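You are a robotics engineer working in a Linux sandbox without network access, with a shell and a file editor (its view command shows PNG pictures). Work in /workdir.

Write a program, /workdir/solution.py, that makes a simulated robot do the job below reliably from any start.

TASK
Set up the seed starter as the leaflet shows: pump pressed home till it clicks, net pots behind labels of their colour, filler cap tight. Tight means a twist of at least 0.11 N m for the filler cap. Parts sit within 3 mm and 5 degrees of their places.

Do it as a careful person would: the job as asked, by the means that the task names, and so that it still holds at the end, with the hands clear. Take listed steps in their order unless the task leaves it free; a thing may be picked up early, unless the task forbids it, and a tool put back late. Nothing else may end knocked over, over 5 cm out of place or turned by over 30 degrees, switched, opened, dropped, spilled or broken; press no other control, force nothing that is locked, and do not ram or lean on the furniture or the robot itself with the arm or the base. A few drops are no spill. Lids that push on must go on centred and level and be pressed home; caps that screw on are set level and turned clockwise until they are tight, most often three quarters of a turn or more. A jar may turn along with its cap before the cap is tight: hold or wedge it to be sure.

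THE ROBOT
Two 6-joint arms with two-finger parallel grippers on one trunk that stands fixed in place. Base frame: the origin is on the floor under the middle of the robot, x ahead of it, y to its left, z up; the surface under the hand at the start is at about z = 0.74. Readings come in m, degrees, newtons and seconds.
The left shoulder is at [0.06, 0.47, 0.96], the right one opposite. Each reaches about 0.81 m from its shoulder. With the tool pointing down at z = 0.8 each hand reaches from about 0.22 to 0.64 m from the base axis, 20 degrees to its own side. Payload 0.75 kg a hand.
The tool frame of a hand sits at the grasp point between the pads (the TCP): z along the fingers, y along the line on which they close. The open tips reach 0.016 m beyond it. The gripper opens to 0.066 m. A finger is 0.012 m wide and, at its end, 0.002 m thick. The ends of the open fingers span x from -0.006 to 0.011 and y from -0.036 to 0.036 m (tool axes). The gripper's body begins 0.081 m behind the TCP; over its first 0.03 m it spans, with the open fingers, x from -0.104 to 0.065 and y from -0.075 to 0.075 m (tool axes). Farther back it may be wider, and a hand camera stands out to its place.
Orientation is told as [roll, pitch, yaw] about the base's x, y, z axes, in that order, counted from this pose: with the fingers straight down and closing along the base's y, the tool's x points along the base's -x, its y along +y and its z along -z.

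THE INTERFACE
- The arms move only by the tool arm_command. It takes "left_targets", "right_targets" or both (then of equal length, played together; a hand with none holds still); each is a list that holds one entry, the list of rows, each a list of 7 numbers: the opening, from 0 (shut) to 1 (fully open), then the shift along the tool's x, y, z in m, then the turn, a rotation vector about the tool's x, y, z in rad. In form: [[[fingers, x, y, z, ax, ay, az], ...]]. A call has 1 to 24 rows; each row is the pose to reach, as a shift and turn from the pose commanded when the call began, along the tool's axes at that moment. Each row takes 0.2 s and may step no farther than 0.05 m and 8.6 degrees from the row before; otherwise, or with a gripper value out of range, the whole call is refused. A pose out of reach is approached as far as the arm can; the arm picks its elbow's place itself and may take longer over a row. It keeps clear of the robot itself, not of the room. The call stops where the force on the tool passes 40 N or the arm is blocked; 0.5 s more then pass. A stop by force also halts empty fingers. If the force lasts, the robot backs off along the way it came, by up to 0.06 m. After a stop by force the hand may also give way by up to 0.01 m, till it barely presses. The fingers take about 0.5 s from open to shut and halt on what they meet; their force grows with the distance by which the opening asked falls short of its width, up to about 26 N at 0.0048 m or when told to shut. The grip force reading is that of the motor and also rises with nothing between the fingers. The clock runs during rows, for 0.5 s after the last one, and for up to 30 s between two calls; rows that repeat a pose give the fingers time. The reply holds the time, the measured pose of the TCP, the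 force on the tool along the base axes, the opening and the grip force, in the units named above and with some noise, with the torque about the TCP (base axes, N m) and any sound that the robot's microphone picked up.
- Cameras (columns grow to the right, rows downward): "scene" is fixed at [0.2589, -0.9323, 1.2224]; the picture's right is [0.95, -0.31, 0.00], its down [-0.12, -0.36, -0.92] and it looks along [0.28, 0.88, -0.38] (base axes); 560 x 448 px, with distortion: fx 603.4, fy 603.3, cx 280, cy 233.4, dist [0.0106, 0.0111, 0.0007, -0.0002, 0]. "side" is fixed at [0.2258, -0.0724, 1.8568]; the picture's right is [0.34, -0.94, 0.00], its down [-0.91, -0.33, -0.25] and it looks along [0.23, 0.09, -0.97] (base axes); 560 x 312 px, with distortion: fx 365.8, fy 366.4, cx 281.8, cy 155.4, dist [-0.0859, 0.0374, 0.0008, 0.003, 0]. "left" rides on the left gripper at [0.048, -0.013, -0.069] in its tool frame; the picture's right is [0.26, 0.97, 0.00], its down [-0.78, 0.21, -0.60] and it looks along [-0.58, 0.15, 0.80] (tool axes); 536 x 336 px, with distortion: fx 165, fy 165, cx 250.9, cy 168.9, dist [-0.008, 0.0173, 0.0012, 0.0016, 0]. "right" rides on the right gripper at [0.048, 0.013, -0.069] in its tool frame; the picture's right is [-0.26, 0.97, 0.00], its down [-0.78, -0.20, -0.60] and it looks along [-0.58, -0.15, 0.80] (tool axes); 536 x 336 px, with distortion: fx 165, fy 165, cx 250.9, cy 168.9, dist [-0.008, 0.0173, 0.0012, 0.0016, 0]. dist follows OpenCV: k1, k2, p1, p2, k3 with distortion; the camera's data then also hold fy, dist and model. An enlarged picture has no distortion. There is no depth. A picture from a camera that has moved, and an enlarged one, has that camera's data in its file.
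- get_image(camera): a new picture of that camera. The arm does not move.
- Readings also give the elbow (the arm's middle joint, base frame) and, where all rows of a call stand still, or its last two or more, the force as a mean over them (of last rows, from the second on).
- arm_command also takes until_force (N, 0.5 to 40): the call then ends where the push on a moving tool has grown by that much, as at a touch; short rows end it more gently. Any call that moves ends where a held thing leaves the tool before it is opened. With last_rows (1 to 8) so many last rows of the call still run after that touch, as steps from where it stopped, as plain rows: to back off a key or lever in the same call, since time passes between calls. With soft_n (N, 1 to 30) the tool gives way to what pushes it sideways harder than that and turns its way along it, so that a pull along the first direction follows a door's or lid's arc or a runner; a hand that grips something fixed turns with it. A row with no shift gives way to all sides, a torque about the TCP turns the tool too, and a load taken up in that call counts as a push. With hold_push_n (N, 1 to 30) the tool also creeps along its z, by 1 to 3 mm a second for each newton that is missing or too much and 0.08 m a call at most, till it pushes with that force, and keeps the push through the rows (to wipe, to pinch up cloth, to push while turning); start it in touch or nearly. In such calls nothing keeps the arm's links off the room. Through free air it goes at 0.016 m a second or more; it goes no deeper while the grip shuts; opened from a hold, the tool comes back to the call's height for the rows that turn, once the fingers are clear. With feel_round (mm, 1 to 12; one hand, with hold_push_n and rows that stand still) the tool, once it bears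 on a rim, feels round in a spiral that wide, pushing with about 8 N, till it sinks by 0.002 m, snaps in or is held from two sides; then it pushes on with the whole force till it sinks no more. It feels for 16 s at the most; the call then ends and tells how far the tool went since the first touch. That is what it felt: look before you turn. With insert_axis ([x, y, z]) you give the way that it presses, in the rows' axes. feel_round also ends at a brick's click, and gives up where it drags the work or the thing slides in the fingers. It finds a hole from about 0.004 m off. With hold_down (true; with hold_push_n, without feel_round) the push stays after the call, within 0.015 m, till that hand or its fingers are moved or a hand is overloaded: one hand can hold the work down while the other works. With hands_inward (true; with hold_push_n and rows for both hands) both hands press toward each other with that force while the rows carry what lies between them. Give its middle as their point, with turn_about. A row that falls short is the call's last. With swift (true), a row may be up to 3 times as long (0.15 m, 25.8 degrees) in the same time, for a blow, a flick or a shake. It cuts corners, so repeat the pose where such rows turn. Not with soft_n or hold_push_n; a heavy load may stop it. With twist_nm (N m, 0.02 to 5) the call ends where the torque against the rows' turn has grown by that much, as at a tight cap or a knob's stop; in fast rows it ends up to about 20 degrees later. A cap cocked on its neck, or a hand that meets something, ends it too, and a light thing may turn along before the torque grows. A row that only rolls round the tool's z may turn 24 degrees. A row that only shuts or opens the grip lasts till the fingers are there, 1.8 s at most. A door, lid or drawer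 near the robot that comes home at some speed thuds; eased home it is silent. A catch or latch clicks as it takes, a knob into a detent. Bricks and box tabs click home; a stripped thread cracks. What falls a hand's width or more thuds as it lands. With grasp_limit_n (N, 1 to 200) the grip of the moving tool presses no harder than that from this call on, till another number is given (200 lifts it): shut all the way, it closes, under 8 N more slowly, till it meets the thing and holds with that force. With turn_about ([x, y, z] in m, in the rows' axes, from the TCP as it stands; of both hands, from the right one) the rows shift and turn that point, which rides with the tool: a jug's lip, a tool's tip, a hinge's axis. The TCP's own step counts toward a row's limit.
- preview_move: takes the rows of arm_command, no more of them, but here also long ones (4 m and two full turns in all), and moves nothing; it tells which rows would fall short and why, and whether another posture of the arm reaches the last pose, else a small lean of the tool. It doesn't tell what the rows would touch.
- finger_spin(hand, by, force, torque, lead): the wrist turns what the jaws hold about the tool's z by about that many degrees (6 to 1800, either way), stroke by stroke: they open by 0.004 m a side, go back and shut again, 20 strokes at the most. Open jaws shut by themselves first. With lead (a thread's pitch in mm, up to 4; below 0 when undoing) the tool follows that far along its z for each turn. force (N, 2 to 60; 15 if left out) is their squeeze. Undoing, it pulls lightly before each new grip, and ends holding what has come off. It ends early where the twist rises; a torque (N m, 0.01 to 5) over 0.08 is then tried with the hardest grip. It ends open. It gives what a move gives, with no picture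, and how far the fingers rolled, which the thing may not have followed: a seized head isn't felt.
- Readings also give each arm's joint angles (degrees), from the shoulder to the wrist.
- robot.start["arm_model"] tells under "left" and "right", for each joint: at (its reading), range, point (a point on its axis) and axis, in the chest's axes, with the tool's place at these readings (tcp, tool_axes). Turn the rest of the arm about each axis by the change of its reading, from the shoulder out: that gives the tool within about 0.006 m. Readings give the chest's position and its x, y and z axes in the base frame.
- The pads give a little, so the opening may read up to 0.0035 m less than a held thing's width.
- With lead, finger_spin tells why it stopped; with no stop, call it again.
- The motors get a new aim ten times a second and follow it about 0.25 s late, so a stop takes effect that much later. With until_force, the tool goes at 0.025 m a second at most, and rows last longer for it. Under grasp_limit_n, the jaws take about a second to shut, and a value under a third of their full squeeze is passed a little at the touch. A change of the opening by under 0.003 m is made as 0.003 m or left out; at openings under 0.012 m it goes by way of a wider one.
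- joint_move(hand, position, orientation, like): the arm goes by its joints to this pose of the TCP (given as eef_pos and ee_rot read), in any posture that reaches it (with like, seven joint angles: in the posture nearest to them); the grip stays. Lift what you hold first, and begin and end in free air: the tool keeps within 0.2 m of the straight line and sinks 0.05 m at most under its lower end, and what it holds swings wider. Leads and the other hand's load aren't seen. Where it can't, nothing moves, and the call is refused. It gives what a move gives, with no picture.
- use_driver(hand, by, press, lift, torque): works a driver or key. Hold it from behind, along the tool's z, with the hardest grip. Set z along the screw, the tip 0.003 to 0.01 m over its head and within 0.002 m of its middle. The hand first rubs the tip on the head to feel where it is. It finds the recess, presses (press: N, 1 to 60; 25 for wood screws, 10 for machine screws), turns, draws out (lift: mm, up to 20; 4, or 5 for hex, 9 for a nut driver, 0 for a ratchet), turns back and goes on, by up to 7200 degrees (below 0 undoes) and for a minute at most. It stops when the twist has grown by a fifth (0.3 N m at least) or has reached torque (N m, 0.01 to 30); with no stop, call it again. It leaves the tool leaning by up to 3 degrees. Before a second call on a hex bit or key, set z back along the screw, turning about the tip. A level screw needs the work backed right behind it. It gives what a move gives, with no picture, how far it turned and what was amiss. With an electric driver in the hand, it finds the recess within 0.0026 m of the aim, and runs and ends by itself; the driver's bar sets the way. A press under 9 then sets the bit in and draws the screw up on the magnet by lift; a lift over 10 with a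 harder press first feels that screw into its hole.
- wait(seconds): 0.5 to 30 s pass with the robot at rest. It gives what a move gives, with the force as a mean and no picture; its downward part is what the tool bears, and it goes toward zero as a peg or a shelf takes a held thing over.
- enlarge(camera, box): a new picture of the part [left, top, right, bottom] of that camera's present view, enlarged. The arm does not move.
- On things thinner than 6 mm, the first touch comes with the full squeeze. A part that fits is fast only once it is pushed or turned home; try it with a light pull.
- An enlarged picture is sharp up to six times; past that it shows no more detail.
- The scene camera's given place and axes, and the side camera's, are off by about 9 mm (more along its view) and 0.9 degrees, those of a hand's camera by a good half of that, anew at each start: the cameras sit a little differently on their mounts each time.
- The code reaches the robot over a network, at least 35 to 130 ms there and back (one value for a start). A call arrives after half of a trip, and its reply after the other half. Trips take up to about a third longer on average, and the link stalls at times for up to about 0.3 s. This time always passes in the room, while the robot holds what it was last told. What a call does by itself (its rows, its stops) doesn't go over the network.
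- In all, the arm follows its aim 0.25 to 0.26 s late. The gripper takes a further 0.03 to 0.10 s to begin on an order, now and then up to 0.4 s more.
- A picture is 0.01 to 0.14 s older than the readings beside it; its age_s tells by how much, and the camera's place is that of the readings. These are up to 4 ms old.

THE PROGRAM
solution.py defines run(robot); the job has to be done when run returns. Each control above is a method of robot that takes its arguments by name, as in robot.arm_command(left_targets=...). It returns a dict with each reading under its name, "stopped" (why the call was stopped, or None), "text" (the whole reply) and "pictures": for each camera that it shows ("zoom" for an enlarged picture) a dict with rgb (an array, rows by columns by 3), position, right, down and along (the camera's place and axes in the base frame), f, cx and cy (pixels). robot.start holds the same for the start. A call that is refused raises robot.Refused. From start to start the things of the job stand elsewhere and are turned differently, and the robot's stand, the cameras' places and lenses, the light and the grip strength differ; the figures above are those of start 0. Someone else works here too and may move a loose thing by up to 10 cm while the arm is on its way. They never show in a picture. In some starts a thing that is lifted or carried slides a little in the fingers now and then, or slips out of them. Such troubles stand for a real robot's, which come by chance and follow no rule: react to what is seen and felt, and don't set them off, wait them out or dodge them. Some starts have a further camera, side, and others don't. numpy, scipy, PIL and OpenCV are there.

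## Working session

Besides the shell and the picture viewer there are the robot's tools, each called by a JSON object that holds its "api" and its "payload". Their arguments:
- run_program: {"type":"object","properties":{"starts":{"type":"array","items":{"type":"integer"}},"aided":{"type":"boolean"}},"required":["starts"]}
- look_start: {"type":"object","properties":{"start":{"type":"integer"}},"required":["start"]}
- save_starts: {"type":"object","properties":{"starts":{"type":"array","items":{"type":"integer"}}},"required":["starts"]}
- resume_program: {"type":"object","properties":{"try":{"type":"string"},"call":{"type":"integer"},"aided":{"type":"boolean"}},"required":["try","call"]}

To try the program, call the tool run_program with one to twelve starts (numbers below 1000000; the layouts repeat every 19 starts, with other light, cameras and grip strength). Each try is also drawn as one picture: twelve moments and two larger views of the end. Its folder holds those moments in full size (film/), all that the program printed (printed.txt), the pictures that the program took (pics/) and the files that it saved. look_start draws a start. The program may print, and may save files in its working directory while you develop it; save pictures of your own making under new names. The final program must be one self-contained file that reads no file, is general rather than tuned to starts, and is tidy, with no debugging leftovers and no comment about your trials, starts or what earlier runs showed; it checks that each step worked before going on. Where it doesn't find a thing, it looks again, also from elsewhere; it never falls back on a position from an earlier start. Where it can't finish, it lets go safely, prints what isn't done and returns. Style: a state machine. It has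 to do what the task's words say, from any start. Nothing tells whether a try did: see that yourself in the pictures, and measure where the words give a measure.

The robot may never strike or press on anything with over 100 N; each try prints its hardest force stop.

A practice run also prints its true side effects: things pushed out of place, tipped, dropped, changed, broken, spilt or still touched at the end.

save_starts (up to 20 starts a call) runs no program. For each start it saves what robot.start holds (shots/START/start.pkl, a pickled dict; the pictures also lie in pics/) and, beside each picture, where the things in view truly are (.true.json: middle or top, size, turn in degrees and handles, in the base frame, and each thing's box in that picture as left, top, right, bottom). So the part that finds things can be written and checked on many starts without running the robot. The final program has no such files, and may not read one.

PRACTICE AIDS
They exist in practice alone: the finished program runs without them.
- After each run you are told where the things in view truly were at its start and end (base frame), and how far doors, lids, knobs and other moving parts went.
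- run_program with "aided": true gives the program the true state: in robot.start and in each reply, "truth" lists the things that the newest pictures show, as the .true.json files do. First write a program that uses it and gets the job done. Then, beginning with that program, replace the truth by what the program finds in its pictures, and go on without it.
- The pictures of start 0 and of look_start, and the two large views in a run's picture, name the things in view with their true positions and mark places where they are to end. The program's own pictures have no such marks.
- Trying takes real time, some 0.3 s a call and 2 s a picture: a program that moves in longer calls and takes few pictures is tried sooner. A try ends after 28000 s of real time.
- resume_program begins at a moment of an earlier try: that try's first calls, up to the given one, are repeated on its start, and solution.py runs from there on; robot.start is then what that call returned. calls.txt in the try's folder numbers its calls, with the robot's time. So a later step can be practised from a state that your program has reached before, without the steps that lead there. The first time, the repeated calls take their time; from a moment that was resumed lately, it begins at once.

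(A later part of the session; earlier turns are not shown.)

```bash
cd /workdir; cat dev/x_base.py; cat dev/fitlib.py; cat dev/tankm.py; cat dev/mont.py
```

```text
import cv2, numpy as np, time, pickle
from scipy.spatial.transform import Rotation as Rot
R0=np.diag([-1.,1,-1])
def rv(v): return Rot.from_rotvec(v).as_matrix()
def Rz(a): return rv([0,0,a])
def Ry(a): return rv([0,a,0])
def Rx(a): return rv([a,0,0])
def TT(R=np.eye(3),p=(0,0,0)):
    T=np.eye(4);T[:3,:3]=R;T[:3,3]=p;return T
rad=np.radians
def tool(p,az=0,tilt=0,roll=0):
    return TT(Rz(rad(az))@Ry(-rad(tilt))@R0@Rz(rad(roll)),p)
def read(r,h):
    return TT(Rot.from_euler('xyz',r[h+'_ee_rot'],degrees=True).as_matrix()@R0,r[h+'_eef_pos'])
CAMR={'left':np.array([[.26,.97,0],[-.78,.21,-.6],[-.58,.15,.8]]).T,'right':np.array([[-.26,.97,0],[-.78,-.2,-.6],[-.58,-.15,.8]]).T}
CAMP={'left':np.array([.048,-.013,-.069]),'right':np.array([.048,.013,-.069])}
class X:
    def __init__(s,robot):
        s.robot=robot; s.r=robot.start; s.log=[]; s.cmd={h:read(s.r,h) for h in('left','right')}; s.g={'left':1,'right':1}
        s.cam={c:p for c,p in robot.start['pictures'].items()} if robot.start.get('pictures') else {}
        s.truth=robot.start.get('truth'); s.n=0
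    def rec(s,kind,r,**kw):
        d={k:v for k,v in r.items() if k not in('pictures',)}
        if 'time' in r: s.r=r
        if r.get('truth'): s.truth=r['truth']
        s.log.append(dict(kind=kind,r=d,cmd={h:s.cmd[h].copy() for h in s.cmd},**kw))
    def jm(s,h,T):
        e=Rot.from_matrix(T[:3,:3]@R0).as_euler('xyz',degrees=True)
        try: r=s.robot.joint_move(hand=h,position=T[:3,3].tolist(),orientation=e.tolist())
        except s.robot.Refused as ex: print('refused',ex); return None
        s.cmd[h]=T.copy(); s.rec('jm',r,h=h)
        if r['stopped']: print('stopped',r['stopped'])
        return r
    def go(s,h,T,g=None,step=.03,astep=7,hold=0,**kw):
        if g is not None: s.g[h]=g
        while True:
            D=np.linalg.inv(s.cmd[h])@T; w=Rot.from_matrix(D[:3,:3]).as_rotvec()
            n=max(1,int(np.ceil(max(np.linalg.norm(D[:3,3])/step,np.degrees(np.linalg.norm(w))/astep))))
            m=min(n,24-hold)
            rows=[[s.g[h],*(D[:3,3]*i/n),*(w*i/n)] for i in range(1,m+1)]
            rows+=[rows[-1]]*hold
            r=s.robot.arm_command(**{h+'_targets':[[[float(v) for v in q] for q in rows]]},**kw)
            s.cmd[h]=s.cmd[h]@TT(rv(rows[-1][4:]),rows[-1][1:4]); s.rec('go',r,h=h)
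            if r['stopped']: print('stopped',r['stopped']); return r
            if m==n: return r
    def wait(s,t=.5):
        r=s.robot.wait(seconds=t); s.rec('wait',r); return r
    def save(s,name,p,cam):
        cv2.imwrite(name+'.png',p['rgb'][:,:,::-1])
        s.log.append(dict(kind='pic',name=name,cam=cam,p={k:v for k,v in p.items() if k!='rgb'},r={k:v for k,v in s.r.items() if k!='pictures'},truth=s.truth))
    def img(s,c,name):
        r=s.robot.get_image(camera=c); s.truth=r.get('truth',s.truth); p=r['pictures'][c]; s.cam[c]=p; s.save(name,p,c); return p
    def zoom(s,c,box,name):
        r=s.robot.enlarge(camera=c,box=[int(b) for b in box]); s.truth=r.get('truth',s.truth); p=r['pictures']['zoom']; s.save(name,p,c); return p
    def zat(s,c,P,size,name):
        p=s.cam[c]; d=np.array(P)-p['position']; z=d@p['along']
        u=p['cx']+p['f']*(d@p['right'])/z; v=p['cy']+p['f']*(d@p['down'])/z
        H,W=p['rgb'].shape[:2]; hh=max(size/2*p['f']/z,H/12); hw=hh*W/H
        u=np.clip(u,hw,W-hw); v=np.clip(v,hh,H-hh)
        return s.zoom(c,[max(0,u-hw),max(0,v-hh),min(W,u+hw),min(H,v+hh)],name)
    def thing(s,n,k=0): return [t for t in s.truth if n in t['name']][k]
    def done(s): pickle.dump(s.log,open('log.pkl','wb'))
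L1=np.hypot(.05955,.3);BETA=np.arctan2(.05955,.3);L2=.3;L3=.1997
SH={'left':np.array([.06,.47,.96]),'right':np.array([.06,-.47,.96])}
SG={'left':np.array([-1,1,1,-1,1,-1]),'right':np.ones(6)}
def joints(r,h): return rad(np.delete(r[h+'_joint angles'],2))*SG[h]
def fk(h,q):
    return TT(Rz(q[0])@Ry(q[1]),SH[h])@TT(Ry(q[2]),[.05955,0,.3])@TT(Rz(q[3])@Ry(q[4])@Rz(q[5]),[0,0,L2])@TT(p=[0,0,L3])
LO=rad([-175,-104,2,-175,-105,-175]);HI=rad([175,70,178,175,126,175])
def ik(h,T,check=True):
    W=T[:3,3]-L3*T[:3,2]-SH[h]; r=np.hypot(*W[:2]); d=np.linalg.norm(W)
    if d>(.598 if check else .6058): return None
    a=np.arctan2(r,W[2]); a1=a-np.arccos((L1**2+d*d-L2**2)/(2*L1*d)); a2=a+np.arccos((L2**2+d*d-L1**2)/(2*L2*d))
    q0=np.arctan2(W[1],W[0]); e=Rot.from_matrix((Rz(q0)@Ry(a2)).T@T[:3,:3]).as_euler('ZYZ')
    q=np.array([q0,a1-BETA,a2-a1+BETA,*e])
    if check and ((q<LO+.05).any() or (q>HI-.05).any()): return None
    return q
def rows_to(s,h,Ts,**kw):
    rows=[]
    for T in Ts:
        D=np.linalg.inv(s.cmd[h])@T; rows.append([float(v) for v in (s.g[h],*D[:3,3],*Rot.from_matrix(D[:3,:3]).as_rotvec())])
    r=s.robot.arm_command(**{h+'_targets':[rows]},**kw); s.cmd[h]=Ts[-1].copy(); s.rec('rows',r,h=h)
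    if r['stopped']: print(r['stopped'])
    return r
X.rows=rows_to
import cv2, numpy as np, pickle, sys
from x_base import *
from scipy.optimize import least_squares
inv=np.linalg.inv
def ap(T,P): return P@T[:3,:3].T+T[:3,3]
def ex(v): return TT(rv(v[3:]),v[:3])
K=8
def ring(hx,hy,r,z,cx=0,cy=0):
    a=(np.arange(4*K)+.5)*np.pi/2/K; c,s=np.cos(a),np.sin(a)
    rr=r if r>=max(hx,hy) else r/np.cos(np.pi/4/K)
    return np.c_[cx+np.sign(c)*(hx-r)+rr*c,cy+np.sign(s)*(hy-r)+rr*s,np.full(4*K,z)]/1000
def circ(r,z,cx=0,cy=0): return ring(r,r,r,z,cx,cy)
class Mesh:
    def __init__(s,lofts):
        # loft: (rings, marked ring indices)
        V=[];F=[];E=[];N=4*K;j=np.arange(N);j1=(j+1)%N;nv=nf=0;L=[]
        for li,(rings,marks) in enumerate(lofts):
            n=len(rings);V+=rings
            for i in range(n-1):
                a=nv+i*N;f=nf+i*N
                F.append(np.c_[a+j,a+j1,a+N+j1,a+N+j]); L+= [li]*N
                E.append(np.c_[a+j1,a+N+j1,f+j,f+j1,0*j])
                if i: E.append(np.c_[a+j,a+j1,f-N+j,f+j,0*j+(i in marks)])
            nv+=n*N;nf+=(n-1)*N
        s.V=np.vstack(V);s.F=np.vstack(F);s.E=np.vstack(E);s.L=np.array(L)
        Q=s.V[s.F];s.C=Q.mean(1);s.N=np.cross(Q[:,2]-Q[:,0],Q[:,3]-Q[:,1]); s.N/=np.linalg.norm(s.N,axis=1)[:,None]+1e-15
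    def hidden(s,eye,P,eps=.0007):
        front=((eye-s.C)*s.N).sum(1)>0
        Q=s.V[s.F[front]]-eye;N=s.N[front];D=P-eye;d=np.linalg.norm(D,axis=1);D=D/d[:,None]
        W=np.cross(Q,np.roll(Q,-1,1))
        ins=np.ones((len(P),len(Q)),bool)
        for k in range(4): ins&=D@W[:,k].T<=1e-12
        t=((s.C[front]-eye)*N).sum(1)/np.minimum(D@N.T,-1e-9)
        return (ins&(t<d[:,None]-eps)).any(1)
    def outline(s,eye,step):
        front=((eye-s.C)*s.N).sum(1)>0
        fa,fb=front[s.E[:,2]],front[s.E[:,3]]
        m=(fa!=fb)|(fa&fb&(s.E[:,4]>0));E=s.E[m];face=np.where(fb[m],E[:,3],E[:,2])
        A,B=s.V[E[:,0]],s.V[E[:,1]];M=(A+B)/2-eye
        ln=np.linalg.norm(np.cross(B-A,M),axis=1)/(M*M).sum(1)/step
        c=np.r_[0,np.cumsum(ln)];u=np.arange(.5,c[-1]);i=np.searchsorted(c,u)-1;t=(u-c[i])/ln[i]
        P=A[i]+(B-A)[i]*t[:,None]
        n=np.cross((B-A)[i],P-eye);n/=np.linalg.norm(n,axis=1)[:,None]
        n*=np.sign(((P-s.C[face[i]])*n).sum(1))[:,None]
        ok=~s.hidden(eye,P+n*.0001)
        return dict(P=P[ok],n=n[ok],ia=E[i,0][ok],ib=E[i,1][ok],t=t[ok],face=face[i][ok])
class View:
    def __init__(s,p,rgb):
        s.p=p;s.rgb=rgb;s.f=p['f'];s.c=np.array([p['cx'],p['cy']])-.5
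        s.T=TT(np.c_[p['right'],p['down'],p['along']],p['position'])
        u,_,v=np.linalg.svd(s.T[:3,:3]);s.T[:3,:3]=u@v
        if 'dist' in p:
            Km=np.array([[s.f,0,s.c[0]],[0,p['fy'],s.c[1]],[0,0,1]]);K2=Km.copy();K2[1,1]=s.f
            s.rgb=cv2.undistort(rgb,Km,np.array(p['dist']),None,K2)
        s.im=cv2.GaussianBlur(s.rgb.astype(np.float32),(0,0),.8)
    def px(s,Pc): return Pc[...,:2]/Pc[...,2:]*s.f+s.c
def samp(im,uv):
    uv=uv.astype(np.float32);return cv2.remap(im,uv[...,0],uv[...,1],cv2.INTER_LINEAR,borderMode=cv2.BORDER_REPLICATE)
def proj(v,T,o):
    Pc=ap(T,o['P']);uv=v.px(Pc);n=(o['n']@T[:3,:3].T)[:,:2];return uv,n/np.linalg.norm(n,axis=1)[:,None]
def sub(o,m): return {k:a[m] for k,a in o.items()}
def match(v,mesh,T,rng,cmap=None,step=4):
    o=mesh.outline(inv(T)[:3,3],step/v.f);uv,n=proj(v,T,o);H,W=v.im.shape[:2]
    m=(uv>3).all(1)&(uv<[W-4,H-4]).all(1)&(ap(T,o['P'])[:,2]>.02);o=sub(o,m);uv=uv[m];n=n[m]
    if len(uv)<10: return None
    t=np.arange(-rng-1.5,rng+1.6,.5);G=uv[:,None]+n[:,None]*t[None,:,None]
    pr=samp(v.im if cmap is None else cmap,G)
    g=pr[:,:-2]-pr[:,2:];g=np.linalg.norm(g,axis=2) if cmap is None else g;t=t[1:-1]
    pk=(g[:,1:-1]>=g[:,:-2])&(g[:,1:-1]>g[:,2:]);sc=np.where(pk,np.maximum(g[:,1:-1],0)**.7*np.exp(-.7*(t[1:-1]/rng)**2),0)
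    k=sc.argmax(1)+1;i=np.arange(len(k));a,b,c=g[i,k-1],g[i,k],g[i,k+1]
    d=t[k]+.25*(a-c)/np.minimum(a-2*b+c,-1e-6);w=np.clip((b-2)/8,0,1)*(sc.max(1)>0)
    d=np.where(w>0,d,0)
    o.update(uv=uv+n*d[:,None],nn=n,w=w,d=d);return o
def resid(v,T,o,P=None): return ((v.px(ap(T,o['P'] if P is None else P))-o['uv'])*o['nn']).sum(1)
def gn(v,T,o,sig,B=np.eye(6),it=4):
    for _ in range(it):
        r=resid(v,T,o);J=np.array([(resid(v,T@ex(b*1e-5),o)-r)/1e-5 for b in B]).T
        w=o['w']/(1+(r/sig)**2)**2;H=J.T@(J*w[:,None])
        T=T@ex(-np.linalg.solve(H+np.eye(len(B))*1e1,J.T@(w*r))@B)
    return T,H
def refine(v,mesh,T,cmap=None,rngs=(16,10,6,4,3,2),B=np.eye(6)):
    for g in rngs:
        o=match(v,mesh,T,g,cmap if g>2.5 else None)
        if o is None: return None,None,0
        T,H=gn(v,T,o,max(g/2.5,.7),B)
    r=resid(v,T,o);o['H']=H
    return T,o,float((o['w']*(abs(r)<1)).mean())
def coarse(v,mesh,T,cmap,R=60,st=3):
    o=mesh.outline(inv(T)[:3,3],8/v.f);uv,n=proj(v,T,o);b=cv2.GaussianBlur(cmap,(0,0),st*1.2)
    g=np.dstack([cv2.Sobel(b,5,1,0),cv2.Sobel(b,5,0,1)])/8;g/=np.linalg.norm(g,axis=2)[...,None]+2
    a=np.arange(-R,R+1,st);S=np.array(np.meshgrid(a,a)).reshape(2,-1).T;c=uv.mean(0);best=(-9,)
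    Pm=ap(T,o['P']).mean(0)
    for ang in rad(np.array([-5,-2.5,0,2.5,5])):
      for sc in(.94,1,1.06):
        u2=(uv-c)@Rz(ang)[:2,:2].T*sc+c
        s=-(samp(g,u2[None]+S[:,None])*n).sum(2).mean(1);k=s.argmax()
        if s[k]>best[0]: best=(s[k],u2+S[k])
    _,rvec,tv=cv2.solvePnP(o['P'],best[1],np.array([[v.f,0,v.c[0]],[0,v.f,v.c[1]],[0,0,1]]),None,Rot.from_matrix(T[:3,:3]).as_rotvec().reshape(3,1).copy(),T[:3,3].reshape(3,1).copy(),True)
    return TT(rv(rvec.ravel()),tv.ravel())
def draw(v,mesh,T,s=2,im=None,col=(0,0,255)):
    if im is None: im=cv2.resize(v.rgb[:,:,::-1],None,fx=s,fy=s,interpolation=cv2.INTER_CUBIC)
    o=mesh.outline(inv(T)[:3,3],3/v.f)
    for u in (proj(v,T,o)[0]+.5)*s-.5:
        if abs(u).max()<5000: cv2.circle(im,tuple(int(round(a*16)) for a in u),10,col,-1,cv2.LINE_AA,4)
    return im
def load(run):
    L=pickle.load(open(f'/workdir/runs/{run}/log.pkl','rb'));out={}
    for e in L:
        if e['kind']=='pic':
            v=View(e['p'],cv2.imread(f"/workdir/runs/{run}/{e['name']}.png")[:,:,::-1].copy());v.e=e;out[e['name']]=v
    return out,L
def bundle(build,P,free,obs,rounds=3,rng=(4,2,2),Bs=None,verbose=True):
    """obs: list of [view,T]; refines shape parameters and poses together"""
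    for it in range(rounds):
        M=build(P);dV=[(build({**P,k:P[k]+.05}).V-M.V)/.05 for k in free];A=np.eye(len(free))*1.;b=np.zeros(len(free));sc=[];st=[]
        for ob in obs:
            v,T=ob[:2];B=np.eye(6) if Bs is None else Bs
            o=match(v,M,T,rng[min(it,len(rng)-1)]*max(1,v.f/1500))
            if o is None: continue
            sig=max(1,v.f/1500)*(1.5 if it==0 else .7)
            T,_=gn(v,T,o,sig,B);ob[1]=T;r=resid(v,T,o);w=o['w']/(1+(r/sig)**2)**2
            J=np.array([(resid(v,T@ex(e*1e-5),o)-r)/1e-5 for e in B]).T
            S=np.array([(resid(v,T,o,o['P']+.01*(d[o['ia']]*(1-o['t'][:,None])+d[o['ib']]*o['t'][:,None]))-r)/.01 for d in dV]).T
            X=np.linalg.solve(J.T@(J*w[:,None])+np.eye(len(B))*10,J.T@(S*w[:,None]));S2=S-J@X
            A+=S2.T@(S2*w[:,None]);b+=S2.T@(w*r);sc.append((o['w']*(abs(r)<sig*1.4)).mean());st.append((ob,X))
        d=-np.linalg.solve(A,b)
        for ob,X in st: ob[1]=ob[1]@ex(-(X@d)@(np.eye(6) if Bs is None else Bs))
        P={**P,**{k:P[k]+e for k,e in zip(free,d)}}
    if verbose: print(round(np.mean(sc),3),' '.join(f'{k}={P[k]:.2f}({e:.2f})' for k,e in zip(free,np.sqrt(np.diag(inv(A))))))
    return P
from fitlib import *
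TP=dict(hx=125,hy=64,r=12,h=62,ch=1,ox=94.5,oy=23.5,ocy=-22,lip=4,sx=15.7,sy=11.7,scy=44,sh=86,six=11.7,siy=7.7,nx=-88,ny=38,nr=13,nh=73,nri=8,dx=31,dy=-22,dr=16,dz=4,cb=1)
def tank(p):
    g=type('o',(),p)
    body=[ring(0,0,0,0),ring(g.hx-g.cb,g.hy-g.cb,g.r-g.cb,0),ring(g.hx,g.hy,g.r,g.cb),ring(g.hx,g.hy,g.r,g.h-g.ch),ring(g.hx-g.ch,g.hy-g.ch,g.r-g.ch,g.h),
      ring(g.ox,g.oy,.3,g.h,0,g.ocy),ring(g.ox,g.oy,.3,g.h-g.lip,0,g.ocy),ring(120,59,5,g.h-g.lip),ring(120,59,5,3),ring(0,0,0,3)]
    sock=[ring(g.sx,g.sy,1,g.h,0,g.scy),ring(g.sx,g.sy,1,g.sh,0,g.scy),ring(g.six,g.siy,.3,g.sh,0,g.scy),ring(g.six,g.siy,.3,g.h,0,g.scy),ring(0,0,0,g.h,0,g.scy)]
    neck=[circ(g.nr,g.h,g.nx,g.ny),circ(g.nr,g.nh,g.nx,g.ny),circ(g.nri,g.nh,g.nx,g.ny),circ(g.nri,g.h,g.nx,g.ny),circ(0,g.h,g.nx,g.ny)]
    disc=[circ(g.dr+.5,g.dz-.01,g.dx,g.dy),circ(g.dr,g.dz,g.dx,g.dy),circ(0,g.dz,g.dx,g.dy)]
    return Mesh([(body,()),(sock,()),(neck,()),(disc,(1,))])
def pose_of(t,h=None): return TT(Rz(rad(t['yaw'])),[t['centre'][0],t['centre'][1],t['foot_top_z'][0]])
import cv2,numpy as np,sys,glob,os
def mont(files,cols,w,out='/workdir/tmp/x.png',label=True,h=None):
    ims=[]
    for f in files:
        im=cv2.imread(f) if isinstance(f,str) else f
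        im=cv2.resize(im,(w,int(round(im.shape[0]*w/im.shape[1]))),interpolation=cv2.INTER_AREA if im.shape[1]>w else cv2.INTER_CUBIC)
        if label and isinstance(f,str): cv2.putText(im,(f.split('start')[-1] if 'start' in f else os.path.basename(f))[:-4],(3,12),0,.42,(0,255,255),1)
        ims.append(im)
    rows=[]
    for i in range(0,len(ims),cols):
        r=ims[i:i+cols]; H=max(a.shape[0] for a in r)
        r=[cv2.copyMakeBorder(a,0,H-a.shape[0],0,0,0) for a in r]+[np.zeros((H,w,3),np.uint8)]*(cols-len(r))
        rows.append(np.hstack(r))
    cv2.imwrite(out,np.vstack(rows))
if __name__=='__main__':
    fs=[f for a in sys.argv[3:] for f in sorted(glob.glob(a))]
    mont(fs,int(sys.argv[1]),int(sys.argv[2]))
```

```bash
cd /workdir; cat tmp/tr.py; ls runs/010_start1 runs/010_start16 runs/005_start1 pics start0 start0/pics; cat dev/x6.py; python3 dev/mont.py 2 700 'start0/pics/*.png'
```

```text
import json,glob,sys
def truth(i):
    out=[]
    for f in glob.glob(f'/workdir/shots/{i}/pics/*.true.json'):
        for t in json.load(open(f))['things']:
            if not any(o['name']==t['name'] and o['centre']==t['centre'] for o in out): out.append(t)
    return sorted(out,key=lambda t:t['name'])
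if __name__=='__main__':
    names=sorted({t['name'] for t in truth(0)})
    for n in names:
        print('==',n)
        for i in range(19):
            print(i,' | '.join('%d,%d,%d y%d%s'%(*[round(1000*c) for c in t['centre']],t['yaw'],(' t%d'%t['tilt'] if t['tilt'] else '')) for t in truth(i) if t['name']==n),end=' ;; ')
        print()
pics:

runs/005_start1:
calls.txt
film
film.png
log.pkl
pics
printed.txt
scene.png
scene_0_tank.png
scene_10_dome.png
scene_11_post.png
scene_12_hood.png
scene_13_pump.png
scene_14_cap.png
scene_1_deck.png
scene_2_pot.png
scene_3_cone.png
scene_4_dome.png
scene_5_pot.png
scene_6_cone.png
scene_7_dome.png
scene_8_pot.png
scene_9_cone.png
side.png
side_0_tank.png
side_10_dome.png
side_11_post.png
side_12_hood.png
side_13_pump.png
side_14_cap.png
side_1_deck.png
side_2_pot.png
side_3_cone.png
side_4_dome.png
side_5_pot.png
side_6_cone.png
side_7_dome.png
side_8_pot.png
side_9_cone.png
solution.py

runs/010_start1:
calls.txt
cap_0.png
cap_1.png
cap_2.png
cap_3.png
cap_4.png
cap_5.png
cone_0.png
film
film.png
log.pkl
pics
pot_0.png
pot_1.png
pot_2.png
pot_3.png
pot_4.png
pot_5.png
printed.txt
pump_0.png
pump_1.png
pump_2.png
pump_3.png
pump_4.png
pump_5.png
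solution.py

runs/010_start16:
calls.txt
film
film.png
fs-45.png
fs-90.png
fs0.png
fs135.png
fs45.png
fs90.png
left0.3.png
left0.3z.png
left0.6.png
left0.6z.png
left1.png
left1z.png
log.pkl
pics
printed.txt
right0.3.png
right0.3z.png
right0.6.png
right0.6z.png
right1.png
right1z.png
s-45.png
s-90.png
s0.png
s135.png
s45.png
s90.png
sd.png
solution.py

start0:
pics

start0/pics:
000_left.json
000_left.png
000_right.json
000_right.png
000_scene.json
000_scene.png
000_side.json
000_side.png
def servo_test(x):
    h='right'; rng=np.random.default_rng(0)
    x.jm('left',tool([.25,.6,1.05],30))
    T0=tool([.31,-.0,.92],0,0,0); x.jm(h,T0); q0=ik(h,T0); x.wait(1)
    for mode in 'ABCD':
        for i in range(32):
            q=q0+rad(rng.uniform(-1,1,6)*[.8,1.5,1.,.8,.8,1]); T=fk(h,q)
            if mode=='A': x.rows(h,[T])
            if mode=='B': x.rows(h,[T@TT(Rz(rad(3))),T])
            if mode=='C': x.rows(h,[T,T,T,T])
            if mode=='D':
                a=rad(np.array([.6,-1.3,.8,.4,.4,.6]))
                x.rows(h,[T]+[fk(h,q+a*k) for k in(1.3,1.3,-1.1,-1.1,.9,.9,-.7,-.7,.5,.5)]+[T])
            x.log[-1]['m']=mode; x.wait(.5); x.log[-1]['m']=mode+'w'
def closeups(x):
    rng=np.random.default_rng(1);T0=list(x.truth)
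    park={'left':tool([.25,.6,1.05],30),'right':tool([.25,-.6,1.05],-30)}
    off={'left':rad([.96,.17,.6,-2.35,2.14,-3.67]),'right':rad([-.6,-.15,-.35,3.01,-2.5,-1.31])}
    x.jm('left',park['left']); x.jm('right',park['right'])
    def get(n,k=0): return [t for t in T0 if n in t['name']][k]
    tk=np.array(get('tank')['centre'])
    jobs=[('left','pump',get('pump')['centre'],.07,.85),('left','cap',get('cap')['centre'],.06,.85),('left','pot',get('purple')['centre'],.08,.85),('left','cone',get('cone',1)['centre'],.08,.85),
     ('left','neck',tk+[.038,.088,.025],.05,.89),('left','deck',get('deck')['centre'],.2,.87),
     ('right','dome',get('dome',2)['centre'],.09,.87),('right','domeb',get('dome',0)['centre'],.09,.87),('right','hood',get('hood')['centre'],.2,.9),('right','hoodsock',np.array(get('hood')['centre'])+[.04,0,0],.07,.86),('right','post',get('post')['centre'],.17,.93),('right','sock',tk+[.044,0,.04],.06,.92),('right','pin',tk+[-.022,-.032,-.03],.05,.9)]
    last='left'
    for h,n,C,size,zmin in jobs:
        if h!=last: x.jm(last,park[last]); last=h
        C=np.array(C);Ts=[];cnt=0
        while len(Ts)<40 and cnt<60000:
            cnt+=1
            R=tool([0,0,0],rng.uniform(-180,180),rng.uniform(0,55),rng.uniform(-180,180))
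            d=CAMR[h]@np.array([rng.uniform(-.2,.2),rng.uniform(-.6,-.3),1])*rng.uniform(.12,.2+size*.6)
            p=C-R[:3,:3]@(CAMP[h]+d);T=TT(R[:3,:3],p)
            if p[2]<zmin: continue
            q=ik(h,T)
            if q is None or abs(q[3])>1.3 or q[4]<.3 or abs(q[5])>2.4: continue
            pts=(T@np.array([[-.11,.03,-.09,1],[-.11,-.03,-.09,1],[.07,.075,-.07,1],[.07,-.075,-.07,1],[0,.04,.016,1],[0,-.04,.016,1]]).T)
            if pts[2].min()<zmin-.02 or pts[0].max()>.72 or pts[0].min()<.22: continue
            if h=='right' and np.hypot(p[0]-.523,p[1]+.126)<.15 and pts[2].min()<.91: continue
            e=-R[:3,:3]@d;e/=np.linalg.norm(e)
            if n=='pin' and (abs(e[0]/e[2])>.25): continue
            Ts.append((q[5],T,e))
        if not Ts: continue
        sel=[max(Ts,key=lambda t:t[2][2])]
        while len(sel)<min(6,len(Ts)): sel.append(max(Ts,key=lambda t:min(np.linalg.norm(t[2]-s[2]) for s in sel)))
        for i,(_,T,e) in enumerate(sorted(sel,key=lambda t:t[0])):
            Tc=fk(h,ik(h,T)-off[h]);up=TT(p=[0,0,max(0,.99-x.cmd[h][2,3])])
            U=TT(p=[-.02,0,max(0,.97-T[2,3])])@Tc
            x.go(h,TT(p=[-.02,0,max(0,.97-x.cmd[h][2,3])])@x.cmd[h])
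            qa,qb=ik(h,x.cmd[h],False),ik(h,U,False)
            if qa is None or qb is None: continue
            N=int(max(abs(qb-qa).max()/.07,1))+1
            for k in range(0,N,24): x.rows(h,[fk(h,qa+(qb-qa)*m/N) for m in range(k+1,min(N,k+24)+1)])
            x.go(h,Tc,hold=2); x.cam[h]=dict(x.cam[h]); Cm=T@TT(CAMR[h],CAMP[h]); x.cam[h].update(position=Cm[:3,3],right=Cm[:3,0],down=Cm[:3,1],along=Cm[:3,2])
            x.zat(h,C,size*1.2,f'{n}_{i}')
def fingers(x):
    A=tool([.33,-.05,.99],0,0,0); x.jm('right',A)
    Tl=tool([.33,.13,.93],-90,55,180); 
    print(ik('left',Tl))
    for roll in(0,45,90,135,-45,-90):
        A=tool([.33,-.05,.95],0,0,roll)
        if roll==-45: x.go('right',tool([.33,-.05,.95],0,0,60))
        x.go('right',A,hold=2); x.img('scene',f's{roll}')
        x.zat('scene',A[:3,3]+[0,0,.04],.16,f'fs{roll}');x.img('side','sd')
    for h in('left','right'):
        x.jm(h,tool([.3,.35 if h=='left' else -.35,.9]))
        for g in(1,.6,.3):
            x.go(h,x.cmd[h],g=g,hold=3); x.img(h,f'{h}{g}'); x.zoom(h,[140,90,364,230],f'{h}{g}z')
def run(robot):
    x=X(robot); y=robot.start['left_eef_pos'][0]
    try:
        if abs(y-.2906)<.001: closeups(x)
        elif abs(y-.3381)<.001: servo_test(x)
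        else: fingers(x)
    finally: x.done()
```

View /workdir/tmp/x.png

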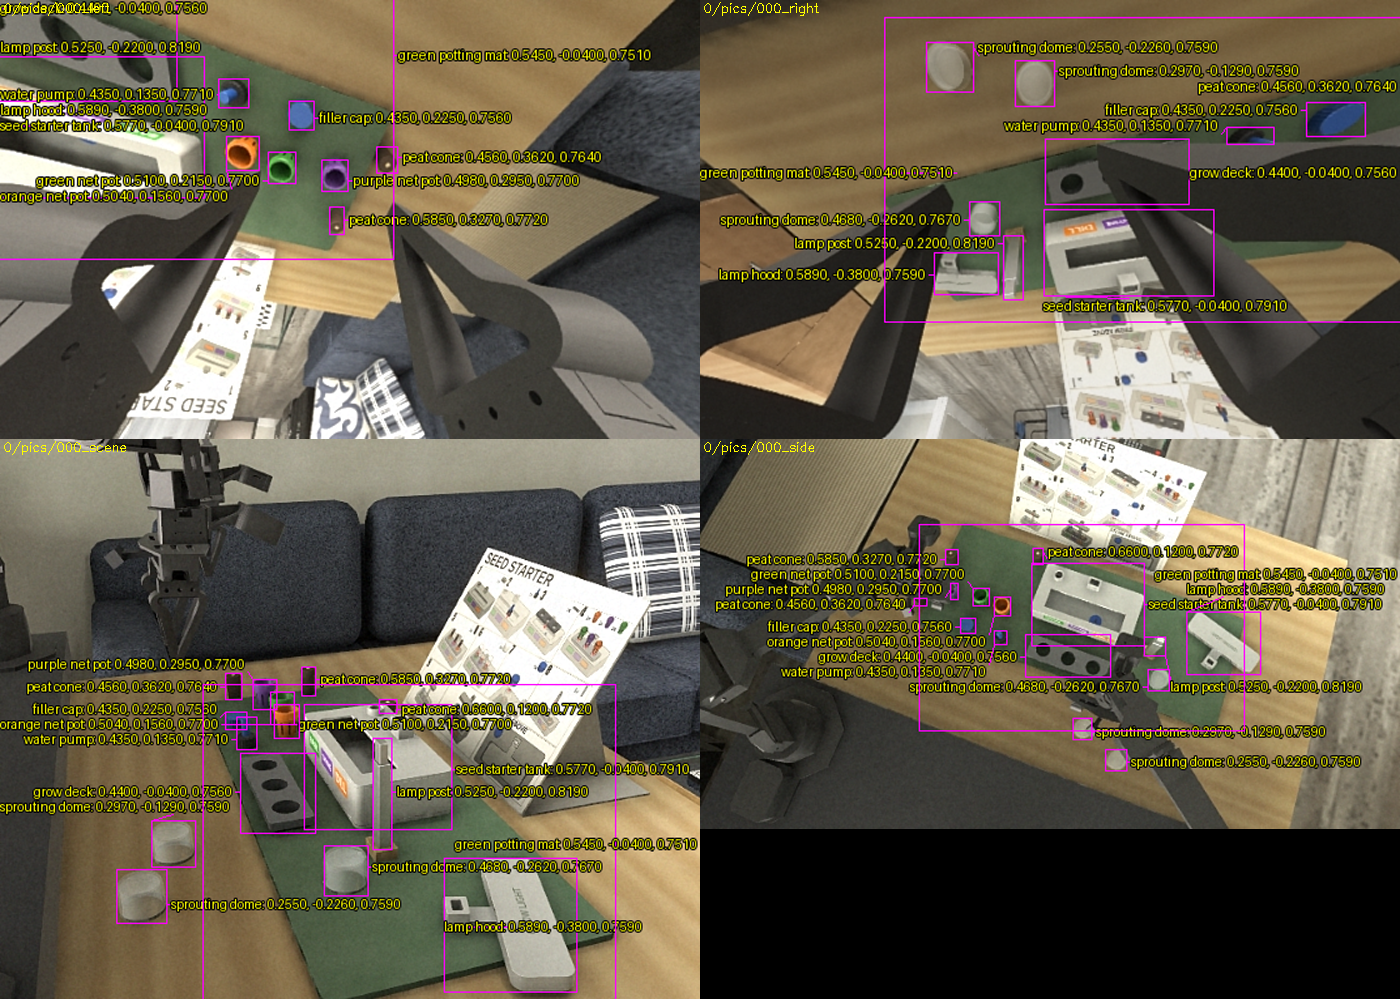

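```bash
cd /workdir; python3 dev/mont.py 4 400 'runs/010_start1/pump_*.png' 'runs/010_start1/cap_*.png' 'runs/010_start1/pot_*.png' 'runs/010_start1/cone_*.png'
```

```text
(no output)
```

View /workdir/tmp/x.png

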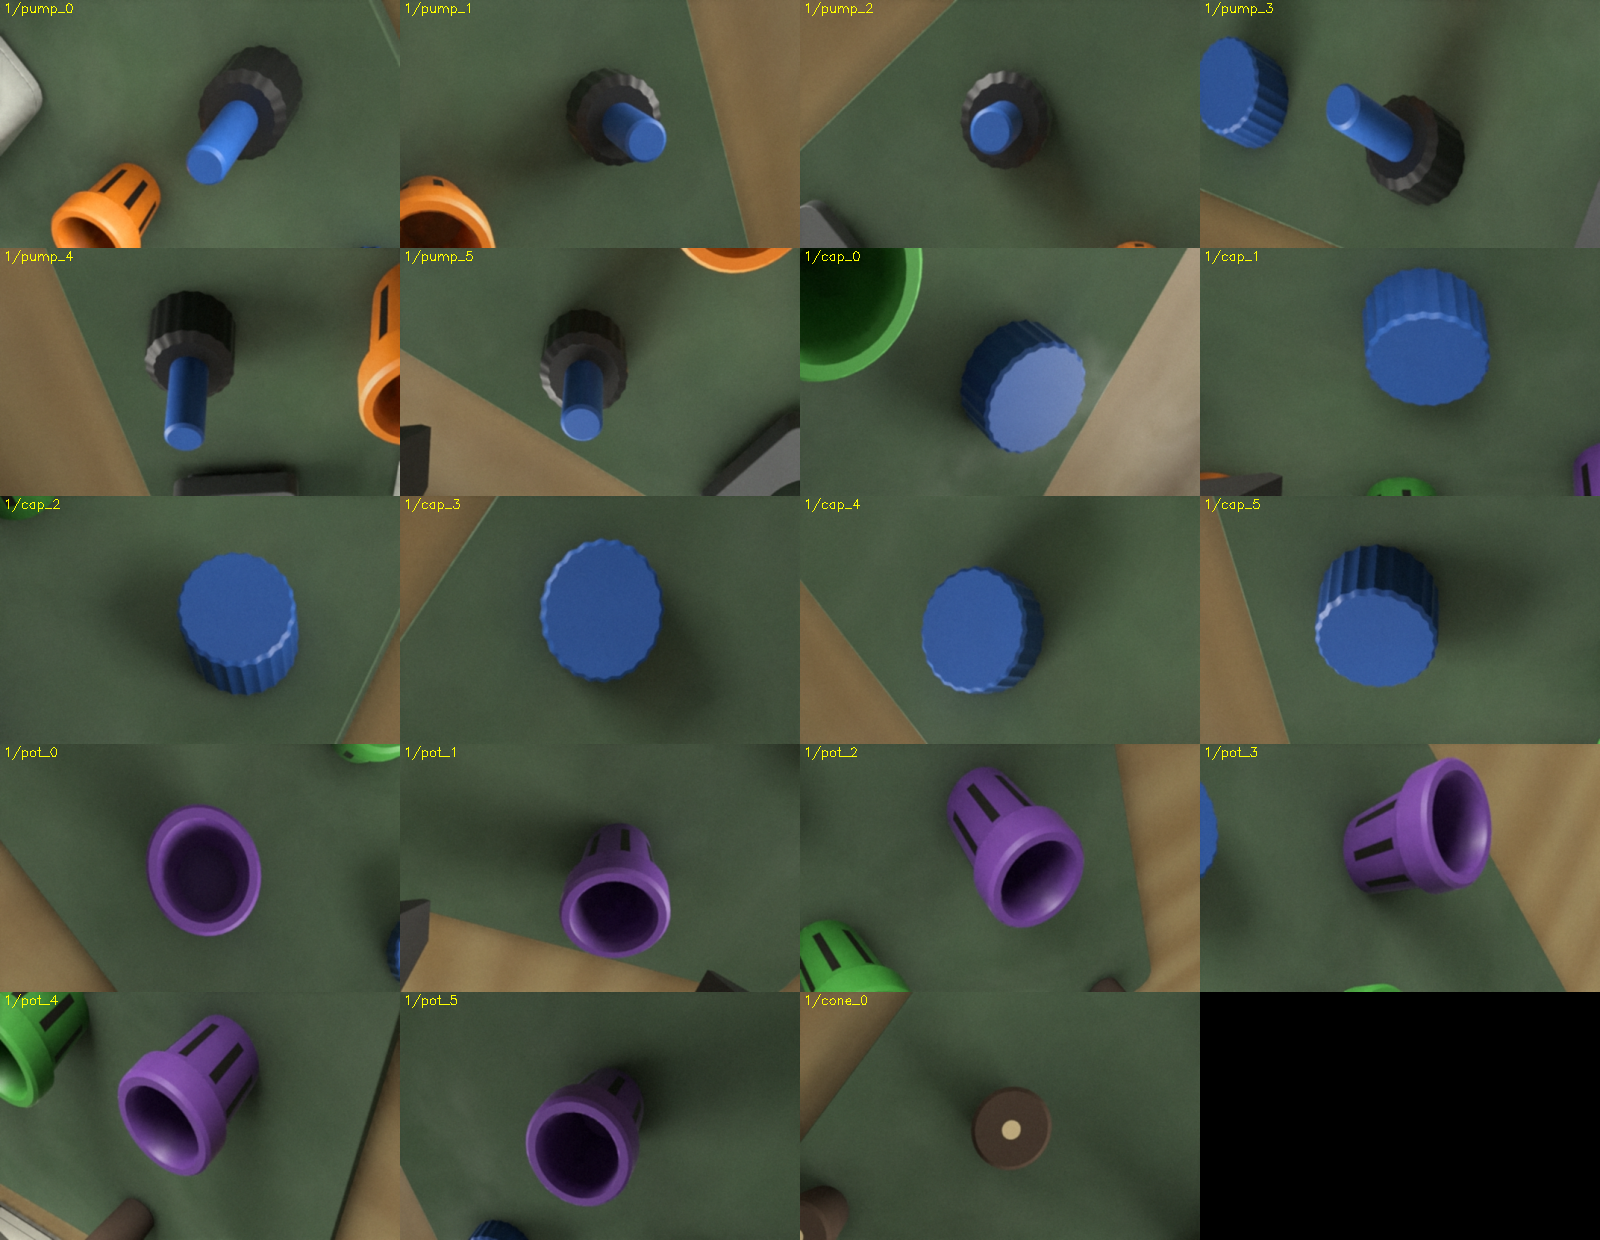

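```bash
cd /workdir; cat dev/x5.py | head -70; grep -l "tank" dev/x*.py; cat dev/t4.py | head -50; python3 tmp/tr.py | cut -c1-1500
```

```text
def run(robot):
    x=X(robot); h='right'; rng=np.random.default_rng(0)
    x.jm('left',tool([.25,.6,1.05],30))
    T0=tool([.31,-.0,.92],0,0,0); x.jm(h,T0); q0=ik(h,T0); x.wait(1)
    for mode in 'ABCD':
        for i in range(40):
            q=q0+rad(rng.uniform(-1,1,6)*[.9,2,1.2,.8,.8,1]); T=fk(h,q)
            if mode=='A': x.rows(h,[T])
            if mode=='B': x.rows(h,[T@TT(Rz(rad(3))),T])
            if mode=='C': x.rows(h,[T,T,T,T])
            if mode=='D':
                a=rad(np.array([.6,1.5,.8,.4,.4,.6]))
                x.rows(h,[fk(h,q+a*k) for k in(1.3,1.3,-1.1,-1.1,.9,.9,-.7,-.7,.5,.5)]+[T])
            x.log[-1]['m']=mode; x.wait(.5); x.log[-1]['m']=mode+'w'
    x.done()
dev/x2.py
dev/x3.py
dev/x6.py
from tankm import *
np.set_printoptions(precision=2,suppress=True,linewidth=170)
D=pickle.load(open('/workdir/tmp/t3.pkl','rb'))
def lg(T): return np.r_[T[:3,3],Rot.from_matrix(T[:3,:3]).as_rotvec()]
def frames(h,q):
    A=TT(Rz(q[0]),SH[h]);B=A@TT(Ry(q[1]));C=B@TT(Ry(q[2]),[.05955,0,.3]);Dd=C@TT(Rz(q[3]),[0,0,L2]);E=Dd@TT(Ry(q[4]));F=E@TT(Rz(q[5]))
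    return A,B,C,Dd,E,F
def grav(h,q):
    A,B,C,Dd,E,F=frames(h,q)
    ms=[(1,.8,ap(B,np.array([.02,0,.2]))),(2,.75,ap(C,np.array([0,0,.17]))),(4,.15,ap(E,np.array([0,0,.04]))),(5,.65,ap(F,np.array([-.005,0,.1])))]
    t=np.zeros(6)
    for j,(Fr,a) in enumerate(zip((A,B,C,Dd,E,F),(2,1,1,2,1,2))):
        for k,m,p in ms:
            if k>=j: t[j]+=np.cross(p-Fr[:3,3],[0,0,-9.81*m])@Fr[:3,a]
    return t
if __name__=='__main__':
  for run in('006_start1','006_start7','006_start16'):
    for h in('left','right'):
        d=[e for e in D if e['run']==run and e['h']==h]
        A=np.vstack([np.c_[e['tcp'][:3,:3],np.eye(3)] for e in d]);b=np.concatenate([e['cam'][:3,3]-e['tcp'][:3,3] for e in d])
        x=np.linalg.lstsq(A,b)[0];print(run,h,x*1000,np.std(b-A@x)*1000)
        Mn=TT(Rot.concatenate([Rot.from_matrix((inv(e['tcp'])@e['cam'])[:3,:3]) for e in d]).mean().as_matrix(),x[:3])
        for e in d:
            e['qq']=ik(h,e['tcp'],False);e['g']=grav(h,e['qq']);e['dq']=np.sign(e['qq']-e['qprev']) if e['qprev'] is not None else np.zeros(6)
            e['L']=np.linalg.cholesky(e['H']).T
        def model(x,e,use):
            q=e['qq']+x[:6]
            if 's' in use: q=q+x[15:21]*e['g']
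            if 'b' in use: q=q+x[21:27]*np.tanh(e['g']/.05)
            if 'd' in use: q=q+x[27:33]*e['dq']
            if 'e' in use: q=q+x[33:39]*np.sin(e['qq'])+x[39:45]*np.cos(e['qq'])
            return inv(fk(h,q)@Mn@ex(x[6:12]))@e['W']@ex(np.r_[x[12:14],0,0,0,x[14]])
        sp=np.r_[[.05]*6,[.005]*3,[.01]*3,.0005,.0005,.005,[.01]*6,[.02]*6,[.01]*6,[.02]*12]
        for use in('','s','sb','sd','se','sbde'):
            f=lambda x:np.concatenate([lg(inv(e['T'])@model(x,e,use))/np.r_[[.0005]*3,[.003]*3] for e in d]+[x/sp])
            x=least_squares(f,np.zeros(45),loss='soft_l1').x;r=f(x)[:6*len(d)].reshape(-1,6)*np.r_[[.5]*3,[.172]*3]
            print('  ',use.ljust(4),np.median(abs(r),0)*1.48,end=' ')
            if use in('s','sbde'): print('off',np.degrees(x[:6]),'cam',x[6:9]*1000,np.degrees(x[9:12]),'sag',np.degrees(x[15:21]),end='')
            if use=='sbde': print('\n      b',np.degrees(x[21:27]),'d',np.degrees(x[27:33]),'e',np.degrees(x[33:45]),end='')
            print()
== filler cap
0 435,225,756 y-90 ;; 1 435,319,756 y-90 ;; 2 440,282,756 y173 ;; 3 435,225,756 y-90 ;; 4 412,294,756 y-108 ;; 5 435,225,756 y-90 ;; 6 435,325,756 y-90 ;; 7 435,225,756 y-90 ;; 8 435,225,756 y-90 ;; 9 425,234,756 y-17 ;; 10 435,275,756 y-90 ;; 11 435,225,756 y-90 ;; 12 435,225,756 y-90 ;; 13 435,225,756 y-90 ;; 14 485,275,756 y-90 ;; 15 435,325,756 y-90 ;; 16 435,325,756 y-90 ;; 17 435,225,756 y-90 ;; 18 417,225,756 y162 ;; 
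== green net pot
0 510,215,770 y-90 ;; 1 522,302,770 y-153 ;; 2 510,265,770 y-90 ;; 3 510,215,770 y-90 ;; 4 507,267,770 y-90 ;; 5 510,215,770 y-90 ;; 6 510,315,770 y-90 ;; 7 510,215,770 y-90 ;; 8 498,229,770 y122 ;; 9 510,215,770 y-90 ;; 10 510,265,770 y-90 ;; 11 510,215,770 y-90 ;; 12 510,215,770 y-90 ;; 13 510,215,770 y-90 ;; 14 574,268,770 y57 ;; 15 491,296,770 y84 ;; 16 510,315,770 y-90 ;; 17 510,215,770 y-90 ;; 18 527,203,770 y-72 ;; 
== green potting mat
0 545,-40,751 y-90 ;; 1 544,53,751 y-90 ;; 2 545,10,751 y-90 ;; 3 545,-40,751 y-90 ;; 4 541,12,751 y-90 ;; 5 545,-40,751 y-90 ;; 6 545,60,751 y-90 ;; 7 545,-40,751 y-90 ;; 8 545,-40,751 y-90 ;; 9 545,-40,751 y-90 ;; 10 545,10,751 y-90 ;; 11 545,-40,751 y-90 ;; 12 545,-40,751 y-90 ;; 13 545,-40,751 y-90 ;; 14 595,10,751 y-90 ;; 15 545,60,751 y-90 ;; 16 545,60,751 y-90 ;; 17 545,-40,751 y-90 ;; 18 545,-40,751 y-90 ;; 
== grow deck
0 440,-40,756 y-90 ;; 1 439,54,756 y-90 ;; 2 362,23,754 y-35 t4 ;; 3 350,7,754 y-151 t3 ;; 4 436,13,756 y-90 ;; 5 344,-30,754 y-177 t3 ;; 6 440,60,756 y-90 ;; 7 346,-41,753 y-52 t4 ;; 8 378,4,755 y-49 t5 ;; 9 423,-12,756 y-94 ;; 10 381,41,755 y111 t7 ;; 11 340,-78,753 y119 t4 ;; 12 336,46,753 y167 t3 ;; 13 413,-22,756 y171 ;; 14 326,154,748 y-93 ;; 15 396,137,756 y168 ;; 16 394,36,756 y7 t5 ;; 17 379,-77,755 y-4 t4 ;; 18 447,-12,756 y-90 ;; 
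== lamp hood
0 589,-380,759 y72 ;; 1 577,-321,759 y-85 ;; 2 615,-337,759 y170 ;; 3 631,-406,759 y-100 ;; 4 601,-362,759 y-52 ;; 5 597,-350,759 y-177 ;; 6 418,-357,757 y-144 t5 ;; 7 617,-398,759 y-59 ;; 8 647,-389,759 y-50 ;; 9 587,-365,759 y38 ;; 10 582,-335,759 y177 ;; 11 629,-312,759 y-90 ;; 12 685,-338,759 y-6 ;; 13 621,-336,759 y-88 ;; 14 534,-325,759 y96 ;; 15 549,-321,761 y-3 t10 ;; 16 647,-302,759 y144 ;; 17 646,-412,759 y-151 ;; 18 630,-447,758 y-134 t5 ;; 
== lamp post
0 525,-220,819 y-90 ;; 1 523,-126,819 y-90 ;; 2 525,-170,819 y-90 ;; 3 525,-220,819 y-90 ;; 4 520,-168,819 y-90 ;; 5 525,-220,819 y-90 ;; 6 525,-120,819 y-90 ;; 7 525,-220,819 y-90 ;; 8 525,-220,819 y-90 ;; 9 525,-220,819 y-90 ;; 10 525,-170,819 y-90 ;; 11 525,-220,819 y-90 ;; 12 525,-220,819 y-90 ;; 13 525,-220,819 y-90 ;; 14 575,-170,819 y-90 ;; 15 525,-120,819 y-90 ;; 16 525,-120,819 y-90 ;; 17 525,-220,819 y-90 ;; 18 525,-220,819 y-90 ;; 
== orange net pot
0 504,156,770 y-5 ;; 1 509,234,770 y-90 ;; 2 510,190,770 y-90 ;; 3 510,140,770 y-90 ;; 4 507,192,770 y-90 ;; 5 510,140,770 y-90 ;; 6 510,240,770 y-90 ;; 7 506,152,770 y-60 ;; 8 522,134,770 y144 ;; 9 497,160,770 y-81 ;; 10 521,199,770 y145 ;; 11 510,140,770 y-90 ;; 12 510,140,770 y-90 ;; 13 510,140,770 y-90 ;; 14 560,190,770 y-90 ;; 15 510,240,770 y-90 ;; 16 510,240,770 y-90 ;; 17 510,140,770 y-90 ;; 18 510,140,770 y-90 ;; 
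== peat cone
0 660,120,772 y-111 | 456,362,764 y35 | 585,327,772 y133 ;; 1 561,248,772 y-89 | 635,326,772 y-122 | 668,406,772 y-166 ;; 2 570,169,772 y-163 | 448,412,764 y157 | 563,334,772 y1 ;; 3 647,139,772 y-17 | 440,378,752 y0 t87 | 650,217,772 y-36 ;; 4 686,224,772 y92 | 622,368,772 y-170 | 623,317,772 y21 ;; 5 631,180,772 y85 | 661,277,772 y174 | 551,388,752 y173 t87 ;; 6 688,247,772 y-161 | 619,301,772 y80 | 650,428,772 y87 ;; 7 673,-157,772 y52 | 624,196,772 y156 | 607,381,752 y-5 t87 ;; 8 635,166,772 y-164 | 612,285,772 y101 | 564,273,772 y-23 ;; 9 642,128,772 y7 | 651,213,772 y-103 | 578,342,772 y-60 ;; 10 601,227,772 y-178 | 581,374,772 y-14 | 728,281,752 y79 t87 ;; 11 655,152,772 y134 | 689,215,772 y-97 | 644,319,772 y-149 ;; 12 568,159,772 y-14 | 623,223,772 y54 | 630,315,772 y140 ;; 13 512,57,772 y-126 | 677,285,772 y-119 | 604,318,772 y68 ;; 14 579,-105,772 y11 | 596,412,764 y-149 | 679,366,772 y141 ;; 15 563,240,772 y-67 | 672,340,772 y-97 | 683,284,772 y-85 ;; 16 672,271,772 y-152 | 570,490,752 y11 t87 | 451,464,764 y-43 ;; 17 642,121,772 y-9 | 532,387,752 y-3 t87 | 613,256,772 y-89 ;; 18 670,172,772 y-46 | 635,271,772 y-119 | 536,362,764 y128 ;; 
== purple net pot
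0 498,295,770 y-123 ;; 1 510,384,770 y-90 ;; 2 510,340,770 y-90 ;; 3 510,290,770 y-90 ;; 4 502,378,770 y-127 ;; 5 510,290,770 y-90 ;; 6 510,390,770 y-90 ;; 7 510,290,770 y-90 ;; 8 510,290,770 y-90 ;; 9 510,290,770 y-90 ;; 10 510,340,770 y-90 ;; 11 510,290,770 y-90 ;; 12 510,290,770 y-90 ;; 13 510,290,770 y-90 ;; 14 560,340,770 y-90 ;; 15 510,390,770 y-90 ;; 16 510,390,770 y-90 ;; 17 510,290,770 y-90 ;; 18 510,290,770 y-90 ;; 
== seed starter tank
0 577,-40,791 y-90 ;; 1 576,53,791 y-90 ;; 2 577,10,791 y-90 ;; 3 609,-52,791 y-84 ;; 4 573,12,791 y-90 ;; 5 577,-40,791 y-90 ;; 6 577,60,791 y-90 ;; 7 579,-13,791 y174 ;; 8 583,-59,791 y91 ;; 9 577,-40,791 y-90 ;; 10 577,10,791 y-90 ;; 11 577,-40,791 y-90 ;; 12 577,-40,791 y-90 ;; 13 629,-63,791 y-93 ;; 14 554,39,791 y158 ;; 15 577,60,791 y-90 ;; 16 602,67,791 y85 ;; 17 622,-47,791 y79 ;; 18 577,-40,791 y-90 ;; 
== sprouting dome
0 255,-226,759 y-157 | 297,-129,759 y-33 | 468,-262,767 y-84 ;; 1 257,25,759 y-117 | 469,-139,767 y-63 | 447,-242,767 y-171 ;; 2 304,-219,759 y50 | 470,-233,767 y-173 | 344,-297,759 y79 ;; 3 294,-137,759 y100 | 438,-176,767 y-138 | 412,-393,767 y-96 ;; 4 304,37,759 y78 | 411,-219,767 y-92 | 435,-358,767 y-100 ;; 5 413,-170,767 y-41 | 311,-334,759 y89 | 428,-330,767 y37 ;; 6 332,8,759 y4 | 440,-200,767 y-90 | 240,-45,759 y87 ;; 7 304,-194,759 y62 | 303,-291,759 y-36 | 302,-398,759 y-4 ;; 8 459,-415,767 y-58 | 340,-142,759 y-180 | 332,-387,759 y-6 ;; 9 278,-273,759 y-117 | 451,-186,767 y144 | 291,-356,759 y12 ;; 10 355,-142,759 y168 | 452,-111,767 y-170 | 277,-274,759 y122 ;; 11 464,-276,767 y-172 | 343,-234,759 y167 | 386,-361,765 y87 t17 ;; 12 310,-202,759 y-53 | 354,-301,759 y39 | 463,-232,767 y-120 ;; 13 341,-248,759 y-97 | 468,-289,767 y157 | 261,-306,759 y-126 ;; 14 504,-118,767 y22 | 373,-329,759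 y-77 | 272,-156,759 y-129 ;; 15 307,42,759 y-22 | 306,-76,759 y34 | 385,-320,764 y7 t13 ;; 16 461,-95,767 y73 | 376,-269,763 y-128 t12 | 301,-74,759 y18 ;; 17 437,-307,767 y-172 | 291,-220,759 y-41 | 311,-382,759 y-17 ;; 18 437,-170,767 y8 | 433,-356,767 y-160 | 322,-45,759 y147 ;; 
== water pump
0 435,135,771 y-90 ;; 1 434,229,771 y-90 ;; 2 435,185,771 y-90 ;; 3 418,141,763 y-5 t90 ;; 4 432,188,771 y-90 ;; 5 435,135,771 y-90 ;; 6 443,262,763 y131 t90 ;; 7 435,135,771 y-90 ;; 8 435,135,771 y-90 ;; 9 433,148,763 y-49 t90 ;; 10 455,187,763 y68 t90 ;; 11 435,135,771 y-90 ;; 12 418,141,763 y6 t90 ;; 13 422,137,763 y79 t90 ;; 14 485,185,771 y-90 ;; 15 435,235,771 y-90 ;; 16 435,235,771 y-90 ;; 17 425,139,763 y-57 t90 ;; 18 435,135,771 y-90 ;; 
```

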